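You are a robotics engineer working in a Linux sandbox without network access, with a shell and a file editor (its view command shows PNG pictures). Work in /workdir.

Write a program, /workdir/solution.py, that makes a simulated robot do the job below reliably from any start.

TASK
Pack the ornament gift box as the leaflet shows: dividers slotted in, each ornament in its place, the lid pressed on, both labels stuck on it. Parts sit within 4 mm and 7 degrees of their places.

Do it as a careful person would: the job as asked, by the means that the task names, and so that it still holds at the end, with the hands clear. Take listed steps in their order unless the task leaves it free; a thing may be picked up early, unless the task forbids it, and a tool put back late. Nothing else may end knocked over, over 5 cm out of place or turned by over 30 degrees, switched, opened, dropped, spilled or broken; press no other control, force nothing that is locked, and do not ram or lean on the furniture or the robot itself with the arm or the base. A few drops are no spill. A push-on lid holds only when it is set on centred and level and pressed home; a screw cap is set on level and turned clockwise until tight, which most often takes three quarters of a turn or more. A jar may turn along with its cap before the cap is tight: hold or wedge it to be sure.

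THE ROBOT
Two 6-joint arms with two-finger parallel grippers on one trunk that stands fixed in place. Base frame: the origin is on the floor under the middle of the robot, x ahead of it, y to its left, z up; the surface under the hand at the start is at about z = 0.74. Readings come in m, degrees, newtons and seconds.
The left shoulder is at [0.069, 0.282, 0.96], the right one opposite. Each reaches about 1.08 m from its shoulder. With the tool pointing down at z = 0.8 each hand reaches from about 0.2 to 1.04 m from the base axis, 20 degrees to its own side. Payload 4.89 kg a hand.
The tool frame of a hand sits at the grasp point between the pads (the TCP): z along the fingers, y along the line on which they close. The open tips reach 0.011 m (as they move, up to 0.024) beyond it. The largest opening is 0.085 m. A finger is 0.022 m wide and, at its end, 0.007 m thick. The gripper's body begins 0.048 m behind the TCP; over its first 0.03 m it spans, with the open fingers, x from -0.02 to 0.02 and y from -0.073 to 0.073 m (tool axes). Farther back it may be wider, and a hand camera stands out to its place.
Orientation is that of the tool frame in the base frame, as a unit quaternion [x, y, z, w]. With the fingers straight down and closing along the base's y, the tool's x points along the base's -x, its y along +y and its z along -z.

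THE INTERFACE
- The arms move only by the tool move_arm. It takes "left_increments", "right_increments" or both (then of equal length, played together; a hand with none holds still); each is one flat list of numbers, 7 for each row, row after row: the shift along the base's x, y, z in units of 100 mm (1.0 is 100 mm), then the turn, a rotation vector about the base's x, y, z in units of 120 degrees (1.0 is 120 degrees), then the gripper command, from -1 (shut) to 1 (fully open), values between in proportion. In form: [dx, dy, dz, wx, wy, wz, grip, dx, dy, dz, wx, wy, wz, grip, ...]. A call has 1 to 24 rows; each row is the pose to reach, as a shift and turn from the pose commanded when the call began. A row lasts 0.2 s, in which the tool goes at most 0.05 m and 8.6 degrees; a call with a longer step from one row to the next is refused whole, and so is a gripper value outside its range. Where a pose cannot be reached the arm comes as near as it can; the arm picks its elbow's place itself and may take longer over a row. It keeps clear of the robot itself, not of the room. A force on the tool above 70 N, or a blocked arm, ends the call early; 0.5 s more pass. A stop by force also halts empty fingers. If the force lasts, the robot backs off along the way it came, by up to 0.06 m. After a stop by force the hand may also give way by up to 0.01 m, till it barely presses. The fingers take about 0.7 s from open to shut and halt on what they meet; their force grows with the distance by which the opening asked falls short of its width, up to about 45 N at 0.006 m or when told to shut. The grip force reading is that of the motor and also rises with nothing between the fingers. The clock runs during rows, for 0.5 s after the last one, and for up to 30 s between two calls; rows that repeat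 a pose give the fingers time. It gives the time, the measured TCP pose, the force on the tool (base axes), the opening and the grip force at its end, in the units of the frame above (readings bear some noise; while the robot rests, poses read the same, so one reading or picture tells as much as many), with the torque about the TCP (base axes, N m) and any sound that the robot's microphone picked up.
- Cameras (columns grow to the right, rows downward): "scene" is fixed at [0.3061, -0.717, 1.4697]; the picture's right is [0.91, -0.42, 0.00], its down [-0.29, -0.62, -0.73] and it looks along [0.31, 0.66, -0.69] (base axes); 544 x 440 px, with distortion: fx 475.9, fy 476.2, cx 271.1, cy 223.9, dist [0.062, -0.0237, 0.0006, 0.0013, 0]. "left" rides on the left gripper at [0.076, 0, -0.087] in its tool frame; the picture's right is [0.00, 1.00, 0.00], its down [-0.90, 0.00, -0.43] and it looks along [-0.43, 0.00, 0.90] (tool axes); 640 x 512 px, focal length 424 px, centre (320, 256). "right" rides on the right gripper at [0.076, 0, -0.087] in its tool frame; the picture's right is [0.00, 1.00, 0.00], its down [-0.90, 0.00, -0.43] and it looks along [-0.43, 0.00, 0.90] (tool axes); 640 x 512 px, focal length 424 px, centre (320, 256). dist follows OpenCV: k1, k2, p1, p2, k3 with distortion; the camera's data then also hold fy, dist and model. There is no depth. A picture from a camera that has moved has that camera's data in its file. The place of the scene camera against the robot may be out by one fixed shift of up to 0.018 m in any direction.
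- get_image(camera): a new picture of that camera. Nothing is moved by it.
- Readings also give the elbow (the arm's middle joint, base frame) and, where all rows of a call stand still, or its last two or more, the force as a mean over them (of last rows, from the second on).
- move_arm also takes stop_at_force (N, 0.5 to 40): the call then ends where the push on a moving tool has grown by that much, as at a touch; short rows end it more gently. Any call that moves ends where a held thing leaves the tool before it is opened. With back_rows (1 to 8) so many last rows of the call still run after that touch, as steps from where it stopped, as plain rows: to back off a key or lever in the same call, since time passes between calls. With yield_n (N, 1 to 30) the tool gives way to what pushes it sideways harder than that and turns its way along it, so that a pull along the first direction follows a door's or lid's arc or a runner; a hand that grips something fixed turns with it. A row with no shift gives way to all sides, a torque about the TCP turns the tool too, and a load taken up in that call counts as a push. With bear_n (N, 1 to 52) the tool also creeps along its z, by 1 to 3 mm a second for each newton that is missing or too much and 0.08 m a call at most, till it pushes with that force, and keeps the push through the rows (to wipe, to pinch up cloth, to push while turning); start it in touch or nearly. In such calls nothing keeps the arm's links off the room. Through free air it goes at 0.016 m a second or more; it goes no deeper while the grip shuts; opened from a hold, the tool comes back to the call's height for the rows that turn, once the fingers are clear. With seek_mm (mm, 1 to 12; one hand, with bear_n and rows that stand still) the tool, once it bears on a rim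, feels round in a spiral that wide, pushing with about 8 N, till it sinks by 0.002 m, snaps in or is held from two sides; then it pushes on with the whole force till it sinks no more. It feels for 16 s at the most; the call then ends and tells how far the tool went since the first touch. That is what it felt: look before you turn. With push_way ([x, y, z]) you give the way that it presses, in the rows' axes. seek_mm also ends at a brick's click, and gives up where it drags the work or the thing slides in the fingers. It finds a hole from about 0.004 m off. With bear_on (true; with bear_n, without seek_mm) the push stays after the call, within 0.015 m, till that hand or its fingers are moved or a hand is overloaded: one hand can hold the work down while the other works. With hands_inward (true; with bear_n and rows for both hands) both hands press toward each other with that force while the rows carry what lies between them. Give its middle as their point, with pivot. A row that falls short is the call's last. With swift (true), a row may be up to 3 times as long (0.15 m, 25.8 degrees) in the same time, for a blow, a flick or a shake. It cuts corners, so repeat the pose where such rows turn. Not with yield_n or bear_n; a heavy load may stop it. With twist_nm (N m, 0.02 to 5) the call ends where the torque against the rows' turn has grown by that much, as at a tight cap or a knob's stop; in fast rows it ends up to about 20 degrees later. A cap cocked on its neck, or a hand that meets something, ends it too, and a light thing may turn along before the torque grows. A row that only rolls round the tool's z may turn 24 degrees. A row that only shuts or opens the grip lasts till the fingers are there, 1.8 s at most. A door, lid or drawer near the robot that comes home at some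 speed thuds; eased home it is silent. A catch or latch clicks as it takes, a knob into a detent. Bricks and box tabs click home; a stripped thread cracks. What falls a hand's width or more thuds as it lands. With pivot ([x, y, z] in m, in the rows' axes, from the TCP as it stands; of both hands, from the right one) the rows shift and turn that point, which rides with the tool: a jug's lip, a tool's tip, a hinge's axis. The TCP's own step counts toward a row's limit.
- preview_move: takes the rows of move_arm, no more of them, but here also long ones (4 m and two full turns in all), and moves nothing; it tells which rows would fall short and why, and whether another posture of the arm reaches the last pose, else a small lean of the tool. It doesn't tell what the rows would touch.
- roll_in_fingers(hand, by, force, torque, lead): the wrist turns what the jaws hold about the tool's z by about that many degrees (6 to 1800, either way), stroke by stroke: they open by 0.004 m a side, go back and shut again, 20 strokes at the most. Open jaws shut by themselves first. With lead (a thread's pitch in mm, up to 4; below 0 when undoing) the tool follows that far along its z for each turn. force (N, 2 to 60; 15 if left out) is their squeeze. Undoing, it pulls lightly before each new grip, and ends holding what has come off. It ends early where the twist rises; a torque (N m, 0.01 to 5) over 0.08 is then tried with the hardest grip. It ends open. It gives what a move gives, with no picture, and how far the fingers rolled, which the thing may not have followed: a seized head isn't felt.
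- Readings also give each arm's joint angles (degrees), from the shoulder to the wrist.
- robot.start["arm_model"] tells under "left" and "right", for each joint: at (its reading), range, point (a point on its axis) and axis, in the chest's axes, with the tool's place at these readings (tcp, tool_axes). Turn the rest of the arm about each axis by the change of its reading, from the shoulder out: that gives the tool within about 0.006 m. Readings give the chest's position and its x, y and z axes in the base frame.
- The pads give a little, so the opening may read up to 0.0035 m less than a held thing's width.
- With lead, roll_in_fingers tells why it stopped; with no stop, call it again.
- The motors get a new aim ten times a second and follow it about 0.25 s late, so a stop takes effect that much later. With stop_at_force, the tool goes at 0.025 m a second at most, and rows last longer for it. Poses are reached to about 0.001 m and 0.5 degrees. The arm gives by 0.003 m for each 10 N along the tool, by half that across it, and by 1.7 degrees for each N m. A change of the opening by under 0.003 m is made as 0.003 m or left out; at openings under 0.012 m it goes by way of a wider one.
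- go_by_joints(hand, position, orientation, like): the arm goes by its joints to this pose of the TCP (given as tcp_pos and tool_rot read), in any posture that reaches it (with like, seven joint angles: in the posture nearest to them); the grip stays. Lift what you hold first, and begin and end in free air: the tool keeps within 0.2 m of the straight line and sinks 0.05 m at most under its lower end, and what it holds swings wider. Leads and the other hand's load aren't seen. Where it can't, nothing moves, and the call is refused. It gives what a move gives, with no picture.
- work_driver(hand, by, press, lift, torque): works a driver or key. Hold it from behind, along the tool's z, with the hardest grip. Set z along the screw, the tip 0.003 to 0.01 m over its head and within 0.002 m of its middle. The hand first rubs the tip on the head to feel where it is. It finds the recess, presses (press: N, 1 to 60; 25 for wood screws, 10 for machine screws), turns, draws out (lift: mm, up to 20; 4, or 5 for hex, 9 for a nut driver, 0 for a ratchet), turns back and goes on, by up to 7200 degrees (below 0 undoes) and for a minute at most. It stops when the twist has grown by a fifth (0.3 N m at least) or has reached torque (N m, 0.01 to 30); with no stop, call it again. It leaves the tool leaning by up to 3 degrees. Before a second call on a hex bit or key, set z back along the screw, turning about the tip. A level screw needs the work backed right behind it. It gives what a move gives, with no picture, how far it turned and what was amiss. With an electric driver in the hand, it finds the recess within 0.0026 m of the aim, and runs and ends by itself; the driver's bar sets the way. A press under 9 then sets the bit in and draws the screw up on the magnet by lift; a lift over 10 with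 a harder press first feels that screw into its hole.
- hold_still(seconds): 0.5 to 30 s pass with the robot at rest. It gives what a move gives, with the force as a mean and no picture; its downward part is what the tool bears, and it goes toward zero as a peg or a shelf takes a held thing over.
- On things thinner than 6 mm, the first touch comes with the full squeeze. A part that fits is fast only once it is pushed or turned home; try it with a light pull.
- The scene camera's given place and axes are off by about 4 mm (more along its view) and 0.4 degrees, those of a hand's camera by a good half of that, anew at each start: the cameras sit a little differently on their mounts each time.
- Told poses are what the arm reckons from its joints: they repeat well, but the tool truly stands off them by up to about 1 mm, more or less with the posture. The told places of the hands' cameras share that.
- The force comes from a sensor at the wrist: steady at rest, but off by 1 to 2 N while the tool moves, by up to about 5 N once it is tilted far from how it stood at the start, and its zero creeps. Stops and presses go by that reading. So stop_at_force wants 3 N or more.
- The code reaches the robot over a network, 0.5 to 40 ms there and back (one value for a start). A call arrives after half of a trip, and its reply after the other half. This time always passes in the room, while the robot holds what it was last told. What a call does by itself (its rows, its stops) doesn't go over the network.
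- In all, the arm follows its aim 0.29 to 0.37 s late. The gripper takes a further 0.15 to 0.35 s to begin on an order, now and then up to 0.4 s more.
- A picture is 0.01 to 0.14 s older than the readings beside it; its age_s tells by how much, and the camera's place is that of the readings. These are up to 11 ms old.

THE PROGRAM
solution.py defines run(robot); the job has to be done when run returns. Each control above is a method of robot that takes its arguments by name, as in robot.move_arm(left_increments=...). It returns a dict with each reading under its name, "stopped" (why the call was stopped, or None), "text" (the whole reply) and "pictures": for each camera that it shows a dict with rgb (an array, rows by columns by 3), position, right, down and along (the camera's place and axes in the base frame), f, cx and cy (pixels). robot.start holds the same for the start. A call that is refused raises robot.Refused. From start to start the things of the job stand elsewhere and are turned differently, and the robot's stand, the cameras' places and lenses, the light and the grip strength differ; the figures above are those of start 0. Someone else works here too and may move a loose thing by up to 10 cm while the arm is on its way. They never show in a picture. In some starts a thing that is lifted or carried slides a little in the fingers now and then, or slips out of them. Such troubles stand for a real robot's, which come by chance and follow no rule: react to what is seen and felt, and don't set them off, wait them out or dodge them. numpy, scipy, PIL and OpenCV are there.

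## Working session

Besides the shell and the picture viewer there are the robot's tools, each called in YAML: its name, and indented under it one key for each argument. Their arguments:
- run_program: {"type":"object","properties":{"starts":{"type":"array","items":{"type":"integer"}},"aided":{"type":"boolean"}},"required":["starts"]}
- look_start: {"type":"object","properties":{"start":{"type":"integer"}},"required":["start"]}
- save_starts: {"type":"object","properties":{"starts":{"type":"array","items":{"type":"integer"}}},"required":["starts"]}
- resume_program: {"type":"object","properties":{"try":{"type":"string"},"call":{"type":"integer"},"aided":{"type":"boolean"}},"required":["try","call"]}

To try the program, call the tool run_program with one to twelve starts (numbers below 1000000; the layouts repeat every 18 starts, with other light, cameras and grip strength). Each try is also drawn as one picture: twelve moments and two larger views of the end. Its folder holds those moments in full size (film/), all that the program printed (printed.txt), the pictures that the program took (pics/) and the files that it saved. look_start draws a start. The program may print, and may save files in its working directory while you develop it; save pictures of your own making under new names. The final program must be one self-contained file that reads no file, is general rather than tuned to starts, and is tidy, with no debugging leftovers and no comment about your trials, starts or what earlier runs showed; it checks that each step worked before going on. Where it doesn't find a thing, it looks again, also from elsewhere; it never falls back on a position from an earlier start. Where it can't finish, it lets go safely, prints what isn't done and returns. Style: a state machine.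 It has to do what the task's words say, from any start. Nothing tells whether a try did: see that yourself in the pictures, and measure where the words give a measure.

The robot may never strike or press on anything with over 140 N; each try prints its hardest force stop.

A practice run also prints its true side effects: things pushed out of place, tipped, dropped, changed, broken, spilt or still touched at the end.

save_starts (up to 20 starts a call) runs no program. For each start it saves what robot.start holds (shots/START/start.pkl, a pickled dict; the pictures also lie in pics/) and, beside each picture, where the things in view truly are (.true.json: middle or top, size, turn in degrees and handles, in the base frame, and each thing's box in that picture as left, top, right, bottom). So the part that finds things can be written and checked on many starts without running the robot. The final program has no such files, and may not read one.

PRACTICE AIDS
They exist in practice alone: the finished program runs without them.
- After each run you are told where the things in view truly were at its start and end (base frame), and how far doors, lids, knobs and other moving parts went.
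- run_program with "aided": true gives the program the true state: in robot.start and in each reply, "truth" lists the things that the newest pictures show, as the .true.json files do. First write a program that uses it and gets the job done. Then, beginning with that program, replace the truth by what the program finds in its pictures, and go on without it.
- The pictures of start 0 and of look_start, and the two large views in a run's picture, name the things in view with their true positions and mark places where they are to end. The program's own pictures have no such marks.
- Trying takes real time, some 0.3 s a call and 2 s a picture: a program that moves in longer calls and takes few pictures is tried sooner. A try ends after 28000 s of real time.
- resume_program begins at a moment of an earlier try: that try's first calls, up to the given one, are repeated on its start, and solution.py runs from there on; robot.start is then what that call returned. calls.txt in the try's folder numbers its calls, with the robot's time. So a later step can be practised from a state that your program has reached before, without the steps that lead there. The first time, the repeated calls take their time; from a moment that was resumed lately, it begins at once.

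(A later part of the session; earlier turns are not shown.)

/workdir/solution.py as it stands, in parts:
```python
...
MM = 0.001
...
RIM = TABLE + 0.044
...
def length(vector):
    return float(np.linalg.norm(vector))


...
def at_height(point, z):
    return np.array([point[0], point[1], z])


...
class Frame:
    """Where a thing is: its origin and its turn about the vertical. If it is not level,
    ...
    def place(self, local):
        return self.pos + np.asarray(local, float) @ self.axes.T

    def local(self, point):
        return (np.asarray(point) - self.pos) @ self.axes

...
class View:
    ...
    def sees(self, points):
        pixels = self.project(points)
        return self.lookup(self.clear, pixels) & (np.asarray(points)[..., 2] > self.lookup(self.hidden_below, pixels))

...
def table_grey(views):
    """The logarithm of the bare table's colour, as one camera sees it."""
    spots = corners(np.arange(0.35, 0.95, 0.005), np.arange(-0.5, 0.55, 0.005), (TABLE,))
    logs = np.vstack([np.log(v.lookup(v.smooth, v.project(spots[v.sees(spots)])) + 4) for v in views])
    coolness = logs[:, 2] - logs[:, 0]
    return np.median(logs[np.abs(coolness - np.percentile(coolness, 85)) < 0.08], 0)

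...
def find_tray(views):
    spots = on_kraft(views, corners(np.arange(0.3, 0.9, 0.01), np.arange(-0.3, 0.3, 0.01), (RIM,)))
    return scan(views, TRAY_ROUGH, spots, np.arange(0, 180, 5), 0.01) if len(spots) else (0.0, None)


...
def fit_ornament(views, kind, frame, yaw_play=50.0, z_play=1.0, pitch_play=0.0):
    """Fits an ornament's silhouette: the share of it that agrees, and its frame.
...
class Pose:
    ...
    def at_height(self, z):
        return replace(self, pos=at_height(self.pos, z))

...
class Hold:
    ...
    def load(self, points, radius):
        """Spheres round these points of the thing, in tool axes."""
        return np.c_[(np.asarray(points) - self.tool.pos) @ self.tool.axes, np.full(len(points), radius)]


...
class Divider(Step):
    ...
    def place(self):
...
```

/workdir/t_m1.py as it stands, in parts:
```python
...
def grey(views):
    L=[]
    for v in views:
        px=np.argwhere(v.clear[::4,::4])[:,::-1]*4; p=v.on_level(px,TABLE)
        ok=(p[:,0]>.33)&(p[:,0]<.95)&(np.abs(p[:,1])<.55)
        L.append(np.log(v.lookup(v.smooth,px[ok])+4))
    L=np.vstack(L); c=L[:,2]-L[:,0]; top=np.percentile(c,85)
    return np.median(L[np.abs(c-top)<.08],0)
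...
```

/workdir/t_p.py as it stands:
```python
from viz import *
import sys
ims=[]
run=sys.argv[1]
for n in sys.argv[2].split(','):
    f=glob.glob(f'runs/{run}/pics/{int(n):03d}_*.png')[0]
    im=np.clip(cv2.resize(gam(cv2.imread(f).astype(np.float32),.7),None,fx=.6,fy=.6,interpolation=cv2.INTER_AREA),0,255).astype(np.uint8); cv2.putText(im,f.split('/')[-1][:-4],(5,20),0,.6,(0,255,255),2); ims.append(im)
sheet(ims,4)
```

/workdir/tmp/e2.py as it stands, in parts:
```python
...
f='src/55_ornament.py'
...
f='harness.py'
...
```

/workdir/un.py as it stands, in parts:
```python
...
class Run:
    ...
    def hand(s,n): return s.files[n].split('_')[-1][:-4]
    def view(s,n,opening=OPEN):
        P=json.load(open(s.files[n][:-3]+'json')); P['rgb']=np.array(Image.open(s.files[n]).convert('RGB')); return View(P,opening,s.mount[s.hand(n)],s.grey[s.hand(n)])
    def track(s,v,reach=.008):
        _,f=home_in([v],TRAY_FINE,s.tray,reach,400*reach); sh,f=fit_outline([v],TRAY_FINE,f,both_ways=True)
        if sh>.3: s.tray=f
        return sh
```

```bash
cd /workdir && cat un.py; for s in 236 244 234 239; do echo == $s; cat runs/124_start$s/printed.txt | cut -c1-200; ls runs/124_start$s; ls runs/124_start$s/pics/*.png | wc -l; done; grep -n "^class \|^def " solution.py | head -150
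```

```text
# offline views of an unaided run
import sys,json,glob; sys.path.insert(0,'/workdir')
from viz import *
from PIL import Image
class Run:
    def __init__(s,d,tray):
        s.d=glob.glob('/workdir/runs/'+d)[0]+'/pics/'; s.files={int(f[-13:].split('/')[-1].split('_')[0]):f for f in sorted(glob.glob(s.d+'*.png')) if '/000_' not in f}
        s.ns=sorted(s.files); s.mount={'left':np.zeros(6),'right':np.zeros(6)}; s.grey={'left':None,'right':None}
        for h in s.mount: s.grey[h]=table_grey([s.view(n) for n in s.ns[:6] if s.hand(n)==h])
        s.tray=Frame(np.array([tray[0]*MM,tray[1]*MM,RIM]),tray[2])
        for ns in (s.ns[6:10],s.ns[10:14]):
            vs=[s.view(n) for n in ns]; sh,fr=zip(*(fit_at_any_depth(v,TRAY_FINE,s.tray) for v in vs))
            s.mount[s.hand(ns[0])],s.tray,e=calibrate(vs,TRAY_FINE,fr)
    def hand(s,n): return s.files[n].split('_')[-1][:-4]
    def view(s,n,opening=OPEN):
        P=json.load(open(s.files[n][:-3]+'json')); P['rgb']=np.array(Image.open(s.files[n]).convert('RGB')); return View(P,opening,s.mount[s.hand(n)],s.grey[s.hand(n)])
    def track(s,v,reach=.008):
        _,f=home_in([v],TRAY_FINE,s.tray,reach,400*reach); sh,f=fit_outline([v],TRAY_FINE,f,both_ways=True)
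        if sh>.3: s.tray=f
        return sh
== 236
The box is packed.
calls.txt
film
film.png
pics
printed.txt
solution.py
128
== 244
The box is packed.
calls.txt
film
film.png
pics
printed.txt
solution.py
127
== 234
the long divider: the tray was not where it had been
the second yarn ball: it has slipped out of the fingers
The box is packed.
calls.txt
film
film.png
pics
printed.txt
solution.py
148
== 239
the first berry sprig: the fingers met something beside it
The box is packed.
calls.txt
film
film.png
pics
printed.txt
solution.py
131
33:def turn(vector):
38:def spin(yaw):
42:def heading(yaw):
46:def bearing(vector):
50:def wrap(angle, period=360.0):
54:def length(vector):
58:def flat(vector):
62:def at_height(point, z):
67:class Frame:
91:def frame_from(pos, axes):
95:def tip_reach(opening):
101:def corners(xs, ys, zs):
107:class View:
195:def share_on(views, masks, points):
201:def table_grey(views):
217:class Edge:
226:class Outline:
268:class Lines(Outline):
276:class Creases(Outline):
285:def sides(half_x, half_y, z, middle=(0.0, 0.0)):
292:def span(half, step):
297:def search_outline(views, outline, spots, yaws, step, handicap=0.0):
307:def home_in(views, outline, frame, reach, yaw_reach, finest=0.0006):
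322:def measure_edges(view, outline, frame, window=2.5):
338:def misfit(view, outline, frame, measured):
343:def fit_outline(views, outline, frame, free=3, both_ways=False):
364:def fit_at_any_depth(view, outline, frame):
372:def calibrate(views, outline, frames):
403:def divider_edges(half, y=0.0):
413:def rack_outline(slots):
441:def scan(views, outline, spots, yaws, step):
447:def on_kraft(views, spots):
453:def find_tray(views):
458:def find_rack(views, slots, tray):
464:def find_leaflet(views):
469:def find_left_wall(views):
475:def find_dispenser(views):
495:def fit_lid(view, bow, z):
505:class Shape:
523:def ball(radius):
545:class Thing:
560:def disc(size):
564:def solid(view, shape, point, tipped=False):
575:def is_rough(view, point):
582:def stencil(shape, yaw, cell):
593:def level_grid(xs, ys, z):
597:def spot_in_plan(plan, grid, shape, cell):
606:def spot_in_space(views, shape, point, cell=0.002):
623:def spot_ornaments(view, level=TABLE + 0.017, cell=0.002):
644:def depth_outside(mask):
650:def silhouette(view, points, count=90):
660:def fit_ornament(views, kind, frame, yaw_play=50.0, z_play=1.0, pitch_play=0.0):
685:def match_berries(views, frame):
701:def berry_side(view, frame):
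710:def slide_in_hand(view, kind, frame):
725:def sphere_points(count=3000):
730:def squareness(view, centre, ways):
735:def find_cap(view, kind, centre):
750:def fit_cap(view, kind, frame):
763:def find_low_cap(views, centre):
786:def rolled(frame, angle):
792:def box_edges(half, middle):
802:def card_outline(half, spacing):
808:def slot_outline(half):
815:def past(view, boxes):
830:def card_lines(view):
841:def lines_in_space(views, count=14):
869:def find_card(views, lines, half, last, far_cost):
900:class Trouble(Exception):
905:class Pose:
933:def pose_from(pos, axes, yaw_near):
940:def aimed(target, yaw, distance, lean=(0.0, 0.0, 0.0)):
946:def tips_at(point, yaw, lean=(0.0, 0.0, 0.0), opening=0.0):
951:def steps_between(start, end, step, angle):
959:def hand_spheres(opening):
971:class Arm:
1159:class Hold:
1188:def block(frame, middle, half, rounding=0.0, rise=0.0):
1193:def clearance(blocks, spheres):
1203:class Bench:
1443:class State(Enum):
1460:class Move:
1470:class Step:
1670:class Survey(Step):
1714:class Divider(Step):
2032:class Push:
2042:class Way:
2069:class Ornament(Step):
2540:class Straighten(Step):
2608:def spot_bows(view):
2621:def fit_bow(view, point):
2625:def find_sloping_lid(views, point):
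2645:class Lid(Step):
2800:class Label(Step):
3027:def agenda(bench):
3047:def carry_out(step):
3064:def run(robot):
```

```bash
cd /workdir && for s in $(seq 234 245); do echo "== $s: $(cat runs/124_start$s/printed.txt | tr '\n' '|' | cut -c1-600)"; done; grep -n -i "open(\|imwrite\|pickle\|truth\|debug\|start [0-9]\|trial" solution.py | head
```

```text
== 234: the long divider: the tray was not where it had been|the second yarn ball: it has slipped out of the fingers|The box is packed.|
== 235: The box is packed.|
== 236: The box is packed.|
== 237: The box is packed.|
== 238: The box is packed.|
== 239: the first berry sprig: the fingers met something beside it|The box is packed.|
== 240: The box is packed.|
== 241: The box is packed.|
== 242: The box is packed.|
== 243: The box is packed.|
== 244: The box is packed.|
== 245: The box is packed.|
```

```bash
cd /workdir && sed -n 500,560p solution.py; sed -n 660,684p solution.py; sed -n 3025,3078p solution.py; python3 t_p.py 124_start236 $(ls runs/124_start236/pics/*.png | sed 's/.*\///; s/_.*//' | sort -n | tail -46 | head -24 | tr '\n' ',' | sed 's/,$//')
```

```text
# ------------------------------------------------------------------ seeing ornaments

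@dataclass
class Shape:
    """An ornament as a body of revolution about its own x, lying on its side."""
    colour: str
    profile: list          # (place along x, radius) in millimetres
    rest: float            # height of its middle over what it lies on
    rough: bool = None     # tells it from the other round thing of its colour
    gaps: float = 0.0      # size of the gaps between its coloured parts

    @cached_property
    def points(self):
        angles = np.radians(np.arange(0, 360, 10))
        return MM * np.array([(s, r * np.cos(a), r * np.sin(a)) for s, r in self.profile for a in angles])

    @property
    def half(self):
        return self.points.max(0)


def ball(radius):
    return [(radius * np.cos(a), radius * np.sin(a)) for a in np.radians(np.arange(0, 181, 10))]


SHAPES = {
    "red": Shape("red", ball(17.5), 0.0175, False),
    "gold": Shape("gold", ball(17.5), 0.0175, False),
    "yarn": Shape("red", ball(16.5), 0.016, True),
    "cone": Shape("gold", [(-19.5, 6), (-14.5, 13), (-6.5, 15.5), (1.5, 14), (10.5, 9), (17.5, 2)],
                  0.0148, True, 0.008),
    "cinnamon": Shape("brown", [(-50, 13), (50, 13)], 0.012, gaps=0.011),
    "sprig": Shape("green", [(-48, 5), (-36, 12), (0, 14), (28, 13), (40, 5)], 0.014, gaps=0.007),
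    "bow": Shape("red", ball(22.5), 0.04, True, 0.006),
}
BERRIES = MM * np.array([(-19.3, 3.4, 11), (-1.5, 4.2, 11), (5.1, -7.3, 11), (17.8, 3.2, 11), (24.3, 3.5, 11)])
SPECKS = {"brown": 0.003, "gold": 0.0013}       # size of the stray bits of these colours on the tray
SIZE_PLAY = 0.5                                 # by how many millimetres a silhouette may seem too large or small
BAUBLES = ("red", "gold")
BALLS = BAUBLES + ("yarn",)


@dataclass(eq=False)
class Thing:
    kind: str
    frame: Frame
    blur: float = 1.0      # the less, the better it was seen

    def covers(self, point):
        """Whether a point lies within its outline, as seen from above."""
        return (np.abs((point - self.frame.pos) @ spin(self.frame.yaw)) <= SHAPES[self.kind].half)[:2].all()

    def extent(self):
        """Points round its outline."""
        half = SHAPES[self.kind].half
        return self.frame.place(corners((-half[0], 0, half[0]), (-half[1], half[1]), (0.0,)))


def disc(size):
def fit_ornament(views, kind, frame, yaw_play=50.0, z_play=1.0, pitch_play=0.0):
    """Fits an ornament's silhouette: the share of it that agrees, and its frame.
    The plays tell by how many degrees and millimetres the given frame may be out."""
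    plays = np.array([play for play in (50.0, 50.0, yaw_play, z_play, pitch_play, SIZE_PLAY) if play])
    shape, start, change = SHAPES[kind], frame, np.zeros(len(plays))
    maps = [depth_outside(solid(view, shape, frame.pos, pitch_play or frame.pitch)) / (MM * view.scale(frame.pos))
            for view in views]
    stiffness = np.repeat(1 / plays, 8) / 8 ** 0.5
    for loss, scale in (("soft_l1", 2.0), ("soft_l1", 1.0), ("cauchy", 1.0), ("cauchy", 1.0)):
        rims = [silhouette(view, frame.place(shape.points)) for view in views]
        rims = [frame.local(rim[view.sees(rim)]) for view, rim in zip(views, rims)]

        def errors(x):
            moved = start.moved(x[:-1])
            parts = [map_coordinates(m, v.project(moved.place(rim)).T[::-1], order=1, mode="nearest") - x[-1]
                     for v, m, rim in zip(views, maps, rims)]
            return np.concatenate(parts + [stiffness * np.repeat(x, 8)])

        result = least_squares(errors, change, loss=loss, f_scale=scale, ftol=1e-3)
        change, frame = result.x, start.moved(result.x[:-1])
    misses = np.abs(result.fun[:-len(stiffness)])
    filled = share_on(views, [depths < 0 for depths in maps], frame.place(0.6 * shape.points))
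    return filled * (misses < 1 + shape.gaps / 0.005).sum() / max(len(misses), 30), frame




def agenda(bench):
    """The steps in the leaflet's order."""
    ornaments = [("pine cone", "cone", 83.7, 24.8, 0), ("yarn ball", "yarn", 84, -24.8, 0),
                 ("gold bauble", "gold", 84.3, -61.3, 0), ("red bauble", "red", 84.3, 61.3, 0),
                 ("cinnamon bundle", "cinnamon", 0, 60.4, 0), ("berry sprig", "sprig", 0, 21.7, 0)]
    long = Divider(bench, "the long divider", RACK[0], 0.0)
    second = Divider(bench, "the second short divider", RACK[2], -0.0573, long)
    packing = [Ornament(bench, f"the {which} {name}", kind, sign * x, sign * y, yaw + 90 - 90 * sign)
               for name, kind, x, y, yaw in ornaments for which, sign in (("first", 1), ("second", -1))]
    return [Survey(bench),
            long,
            Divider(bench, "the first short divider", RACK[1], 0.0573, long, second),
            second,
            *packing,
            *(Straighten(bench, step) for step in packing if step.kind in BAUBLES),
            Lid(bench),
            Label(bench, "the price label", 0),
            Label(bench, "the caution label", 1)]


def carry_out(step):
    """Runs a step from state to state, until it is done, has to wait or is given up. False if it is given up."""
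    state, reason = State.FIND, "it was not found"
    while state not in (State.DONE, State.WAIT):
        step.visits[state] += 1
        if step.visits[state] > PATIENCE.get(state, 10):
            step.over, step.flaw = True, reason
            return False
        try:
            state = getattr(step, state.value)()
        except (Trouble, ValueError) as trouble:        # the latter from a fit to a picture that shows too little
            reason, state = str(trouble), State.RECOVER
            print(f"{step.name}: {reason}")
    step.over = state is State.DONE
    return True


def run(robot):
    bench = Bench(robot)
    steps = agenda(bench)
    while step := next((step for step in steps if not step.over), None):
        if not carry_out(step):
            with suppress(Trouble):
                step.let_go()
            if step.vital:
                break
    for arm in (bench.arm, bench.arm.partner):
        with suppress(Trouble):
            if arm.pose.pos[2] < arm.park.pos[2] - 0.05:
                bench.travel(arm, arm.park, arm.partner.pose)
    undone = [f"{step.name} ({step.flaw or 'not begun'})" for step in steps if step.flaw or not step.over]
    print("Not done: " + "; ".join(undone) if undone else "The box is packed.")
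```

View /workdir/tmp/a.png

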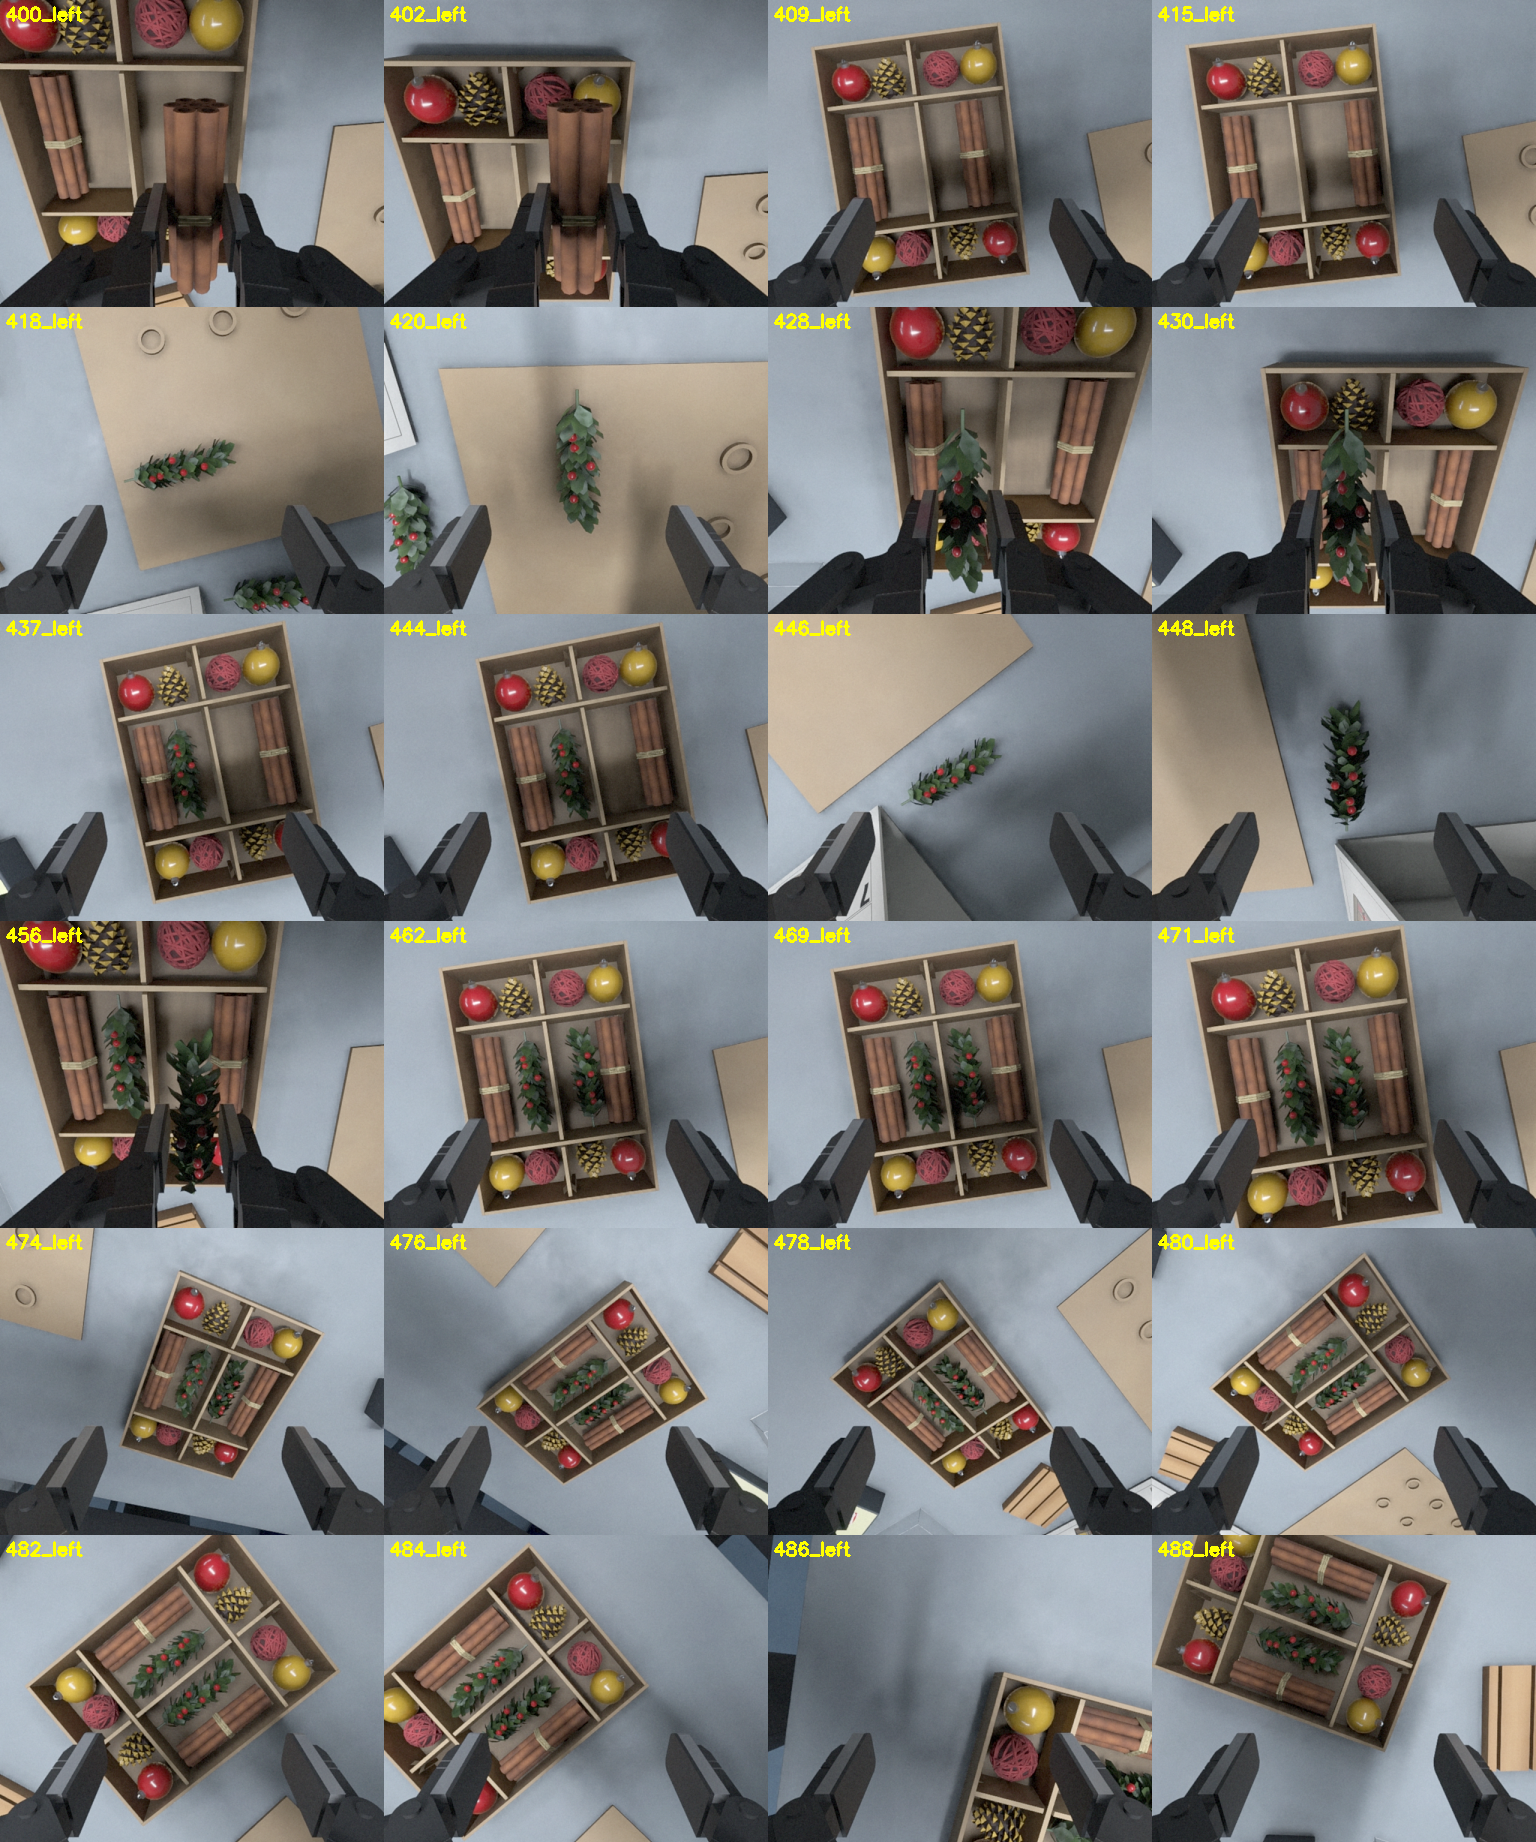

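```bash
cd /workdir && grep -n "^FLOOR\|^RIM\|^TABLE\|^LID_ON" solution.py; cat > t_balls.py <<'EOF'
from un import *
for name,(x,y,a) in (('236',(458,20,175)),('244',(473,9,125))):
    d=f'124_start{name}'
    R0=Run.__new__(Run); R0.d=glob.glob('/workdir/runs/'+d)[0]+'/pics/'; R0.files={int(f.split('/')[-1].split('_')[0]):f for f in sorted(glob.glob(R0.d+'*.png')) if '/000_' not in f}
    R0.ns=sorted(R0.files); R0.mount={'left':np.zeros(6),'right':np.zeros(6)}; R0.grey={'left':None,'right':None}
    for h in R0.mount: R0.grey[h]=table_grey([R0.view(n) for n in R0.ns[:6] if R0.hand(n)==h])
    t=find_tray([R0.view(n) for n in R0.ns[:6]])[1]
    print(name,'tray at first',np.round(t.pos*1000),round(t.yaw,1))
    R=Run(d,(t.pos[0]*1000,t.pos[1]*1000,t.yaw))
    res={}
    for n in R.ns[-32:-20]:
        v=R.view(n); R.tray=Frame(np.array([x*MM,y*MM,RIM]),a); sh=R.track(v)
        if sh<.4: continue
        for kind,gx,gy,z in(('gold',85.9,-61.3,.763),('red',85.9,61.3,.763),('yarn',84,-24.8,.759)):
            for sg in(1,-1):
                g=at_height(R.tray.place((sg*(84.3 if kind!='yarn' else 84)*MM,sg*gy*MM,0)),z)
                if not v.sees(g[None])[0]: continue
                try: s,f=fit_ornament([v],kind,Frame(g,0.))
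                except ValueError: continue
                if s>.6: res.setdefault((kind,sg),[]).append((R.tray.local(f.pos)-R.tray.local(g))[:2]*1000)
    for k,r in res.items():
        m=np.median(r,0); print('  ',k,len(r),'views, off',np.round(m,1),'=',round(length(m),1),'mm; spread',np.round(np.std(r,0),1))
EOF
python3 t_balls.py
```

```text
23:TABLE = 0.74
24:FLOOR = TABLE + 0.004                       # inside of the tray
25:RIM = TABLE + 0.044
438:TABLE_END = Outline([Edge((0.42, 0, 0), (0.95, 0, 0), WARMER)], 0.01)
2604:LID_ON = RIM + 0.0025       # height of its top when it is home
236 tray at first [458.  18. 784.] 175.0
   ('gold', 1) 9 views, off [-0.7  0.2] = 0.7 mm; spread [0.7 1. ]
   ('gold', -1) 10 views, off [-0.9 -0.9] = 1.3 mm; spread [0.9 0.8]
   ('red', 1) 10 views, off [-1.6 -1.4] = 2.2 mm; spread [1.1 0.8]
   ('red', -1) 8 views, off [-1.   0.6] = 1.2 mm; spread [1.2 0.7]
   ('yarn', 1) 11 views, off [ 1.4 -0.2] = 1.4 mm; spread [1.4 0.9]
   ('yarn', -1) 11 views, off [0.3 0.2] = 0.4 mm; spread [2.1 1.2]
244 tray at first [525.  -6. 784.] 124.4
   ('gold', 1) 8 views, off [-0.6  0.5] = 0.8 mm; spread [1.5 0.8]
   ('red', 1) 8 views, off [-0.5 -2.6] = 2.7 mm; spread [1.7 1. ]
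   ('yarn', 1) 9 views, off [0.6 0.1] = 0.6 mm; spread [1.4 0.9]
   ('red', -1) 6 views, off [ 1.1 -0.1] = 1.1 mm; spread [1.3 0.7]
   ('yarn', -1) 5 views, off [ 0.2 -0.6] = 0.6 mm; spread [1.  0.8]
   ('gold', -1) 4 views, off [-0.2 -0.4] = 0.4 mm; spread [1.2 0.8]
```

```bash
cd /workdir && cat > t_244.py <<'EOF'
from un import *
R=Run('124_start244',(525,-6,124.4))
A=R.tray; B=Frame(np.array([.473,.009,RIM]),125.)
for n in R.ns[6:60]:
    v=R.view(n); out=[]
    for F in(A,B):
        R.tray=F
        try: sh=R.track(v)
        except Exception as e: sh=0
        out.append((round(sh,2),np.round(R.tray.pos[:2]*1000,1).tolist(),round(R.tray.yaw,1)))
    b=max(out)
    if b[0]>.35: print(n,R.hand(n),b)
EOF
python3 t_244.py; head -70 runs/124_start244/calls.txt | cut -c1-170
```

```text
24 left (np.float64(0.5), [525.5, -3.3], np.float64(124.0))
26 left (np.float64(0.61), [469.8, 11.5], np.float64(124.1))
30 left (np.float64(0.54), [472.1, 10.5], np.float64(124.0))
32 left (np.float64(0.49), [472.4, 9.4], np.float64(124.0))
35 left (np.float64(0.52), [472.2, 8.8], np.float64(124.0))
37 left (np.float64(0.51), [474.3, 7.4], np.float64(124.4))
41 left (np.float64(0.45), [472.6, 9.8], np.float64(124.0))
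44 left (np.float64(0.59), [475.2, 9.5], np.float64(124.1))
48 left (np.float64(0.53), [467.8, 8.7], np.float64(124.0))
50 left (np.float64(0.5), [470.0, 8.7], np.float64(124.0))
54 right (np.float64(0.6), [472.8, 7.0], np.float64(124.3))
56 right (np.float64(0.46), [473.2, 7.3], np.float64(124.2))
60 right (np.float64(0.45), [473.0, 10.8], np.float64(124.4))
62 right (np.float64(0.56), [472.6, 10.5], np.float64(124.3))
94 right (np.float64(0.36), [473.4, 9.0], np.float64(124.3))
114 right (np.float64(0.39), [475.2, 6.8], np.float64(124.3))
125 right (np.float64(0.58), [473.2, 6.9], np.float64(124.9))
146 right (np.float64(0.43), [473.3, 7.0], np.float64(124.7))
157 right (np.float64(0.54), [473.0, 6.5], np.float64(124.7))
185 left (np.float64(0.69), [471.4, 6.1], np.float64(124.4))
192 left (np.float64(0.62), [471.3, 6.2], np.float64(124.4))
207 left (np.float64(0.53), [469.8, 6.9], np.float64(124.3))
240 left (np.float64(0.63), [470.0, 5.3], np.float64(124.3))
246 left (np.float64(0.64), [469.7, 4.9], np.float64(124.4))
265 left (np.float64(0.54), [472.0, 9.8], np.float64(124.5))
276 left (np.float64(0.61), [471.2, 7.9], np.float64(124.4))
289 left (np.float64(0.53), [470.6, 7.5], np.float64(124.4))
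302 left (np.float64(0.64), [470.0, 5.7], np.float64(124.2))
308 left (np.float64(0.77), [469.6, 5.6], np.float64(124.3))
1 1.1 s move_arm
2 2.2 s move_arm
3 4.3 s move_arm
4 4.3 s get_image
5 6.1 s move_arm
6 7.8 s move_arm
7 7.8 s get_image
8 10.5 s move_arm
9 10.5 s get_image
10 13.4 s move_arm
11 16.5 s move_arm
12 16.5 s get_image
13 19.2 s move_arm
14 19.2 s get_image
15 21.5 s move_arm
16 21.6 s get_image
17 24.5 s move_arm
18 59.4 s move_arm
19 59.4 s get_image
20 61.5 s move_arm
21 61.5 s get_image
22 66.6 s move_arm
23 68.1 s move_arm
24 68.1 s get_image
25 70.2 s move_arm
26 70.3 s get_image
27 87.9 s move_arm
28 87.9 s get_image
29 91.0 s move_arm
30 91.0 s get_image
31 99.2 s move_arm
32 102.5 s move_arm
33 102.5 s get_image
34 104.7 s move_arm
35 104.7 s get_image
36 109.9 s move_arm
37 111.4 s move_arm
38 111.4 s get_image
39 113.6 s move_arm
40 113.6 s get_image
41 132.6 s move_arm
42 136.6 s move_arm
43 136.6 s get_image
44 138.7 s move_arm
45 138.7 s get_image
46 143.8 s move_arm
47 145.3 s move_arm
48 145.3 s get_image
49 147.5 s move_arm
50 147.5 s get_image
51 166.9 s move_arm
52 166.9 s get_image
53 171.5 s move_arm
54 171.5 s get_image
55 176.4 s move_arm
56 176.4 s get_image
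57 178.6 s move_arm
58 179.5 s move_arm
59 182.0 s move_arm
60 183.7 s move_arm
61 184.8 s move_arm
62 186.7 s move_arm
63 189.8 s move_arm
64 189.8 s get_image
65 191.7 s move_arm
66 191.7 s get_image
67 193.0 s move_arm
68 195.1 s move_arm
69 196.6 s move_arm
70 197.7 s move_arm
```

```bash
cd /workdir && python3 - <<'EOF'
import json,glob
for n in(21,24,26,28):
    f=glob.glob(f'runs/124_start244/pics/{n:03d}_*.json')[0]; print(n,json.load(open(f))['position'])
EOF
python3 t_p.py 124_start244 21,24,26,28; for s in $(seq 234 245); do cmp solution.py runs/124_start$s/solution.py; done; python3 -c "import ast;ast.parse(open('solution.py').read());print('ok')"; head -20 solution.py
```

```text
ok
"""Packs the ornament gift box: dividers, ornaments, lid and labels, in the leaflet's order.

Everything is found with the hand cameras, by fitting the known shapes of the parts to their pictures.
Each step of the leaflet is a small state machine (find, pick, place, check, and states that put things
right), which `carry_out` runs. Lengths are in metres and angles in degrees unless it says otherwise.
"""
import itertools
from collections import Counter
from contextlib import suppress
from copy import copy
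from dataclasses import dataclass, replace
from enum import Enum
from functools import cached_property, lru_cache

import cv2
import numpy as np
from scipy.ndimage import map_coordinates
from scipy.optimize import least_squares
from scipy.spatial.transform import Rotation
Traceback (most recent call last):
  File "<stdin>", line 3, in <module>
IndexError: list index out of range
Traceback (most recent call last):
  File "/workdir/t_p.py", line 6, in <module>
    f=glob.glob(f'runs/{run}/pics/{int(n):03d}_*.png')[0]
      ~~~~~~~~~~~~~~~~~~~~~~~~~~~~~~~~~~~~~~~~~~~~~~~~^^^
IndexError: list index out of range
```

View /workdir/tmp/a.png

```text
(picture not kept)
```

```bash
cd /workdir && python3 - <<'EOF'
import json,glob
for n in(24,26,30,32):
    f=glob.glob(f'runs/124_start244/pics/{n:03d}_*.json')[0]; print(n,json.load(open(f))['position'])
EOF
python3 t_p.py 124_start244 24,26,30,32
```

```text
24 [0.5815, 0.0827, 1.0612]
26 [0.5812, 0.0827, 0.9313]
30 [0.4405, -0.0708, 0.9312]
32 [0.4406, -0.0709, 1.0606]
```

View /workdir/tmp/a.png

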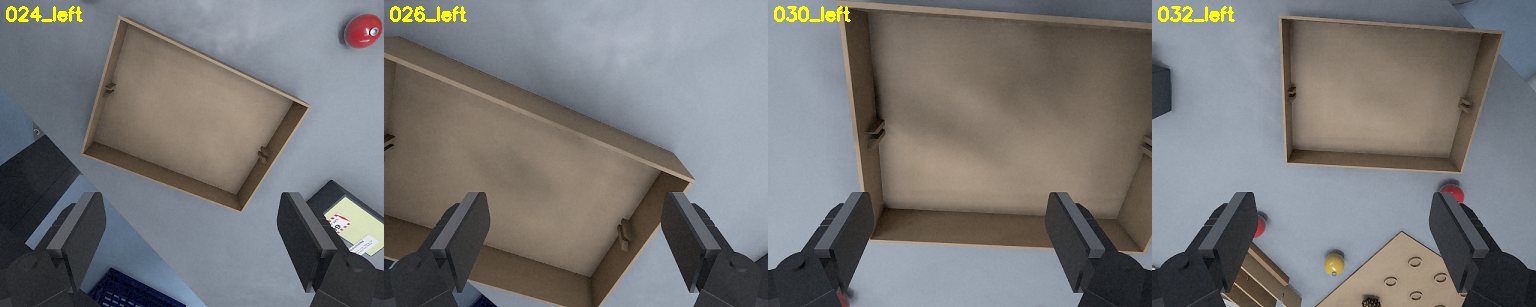

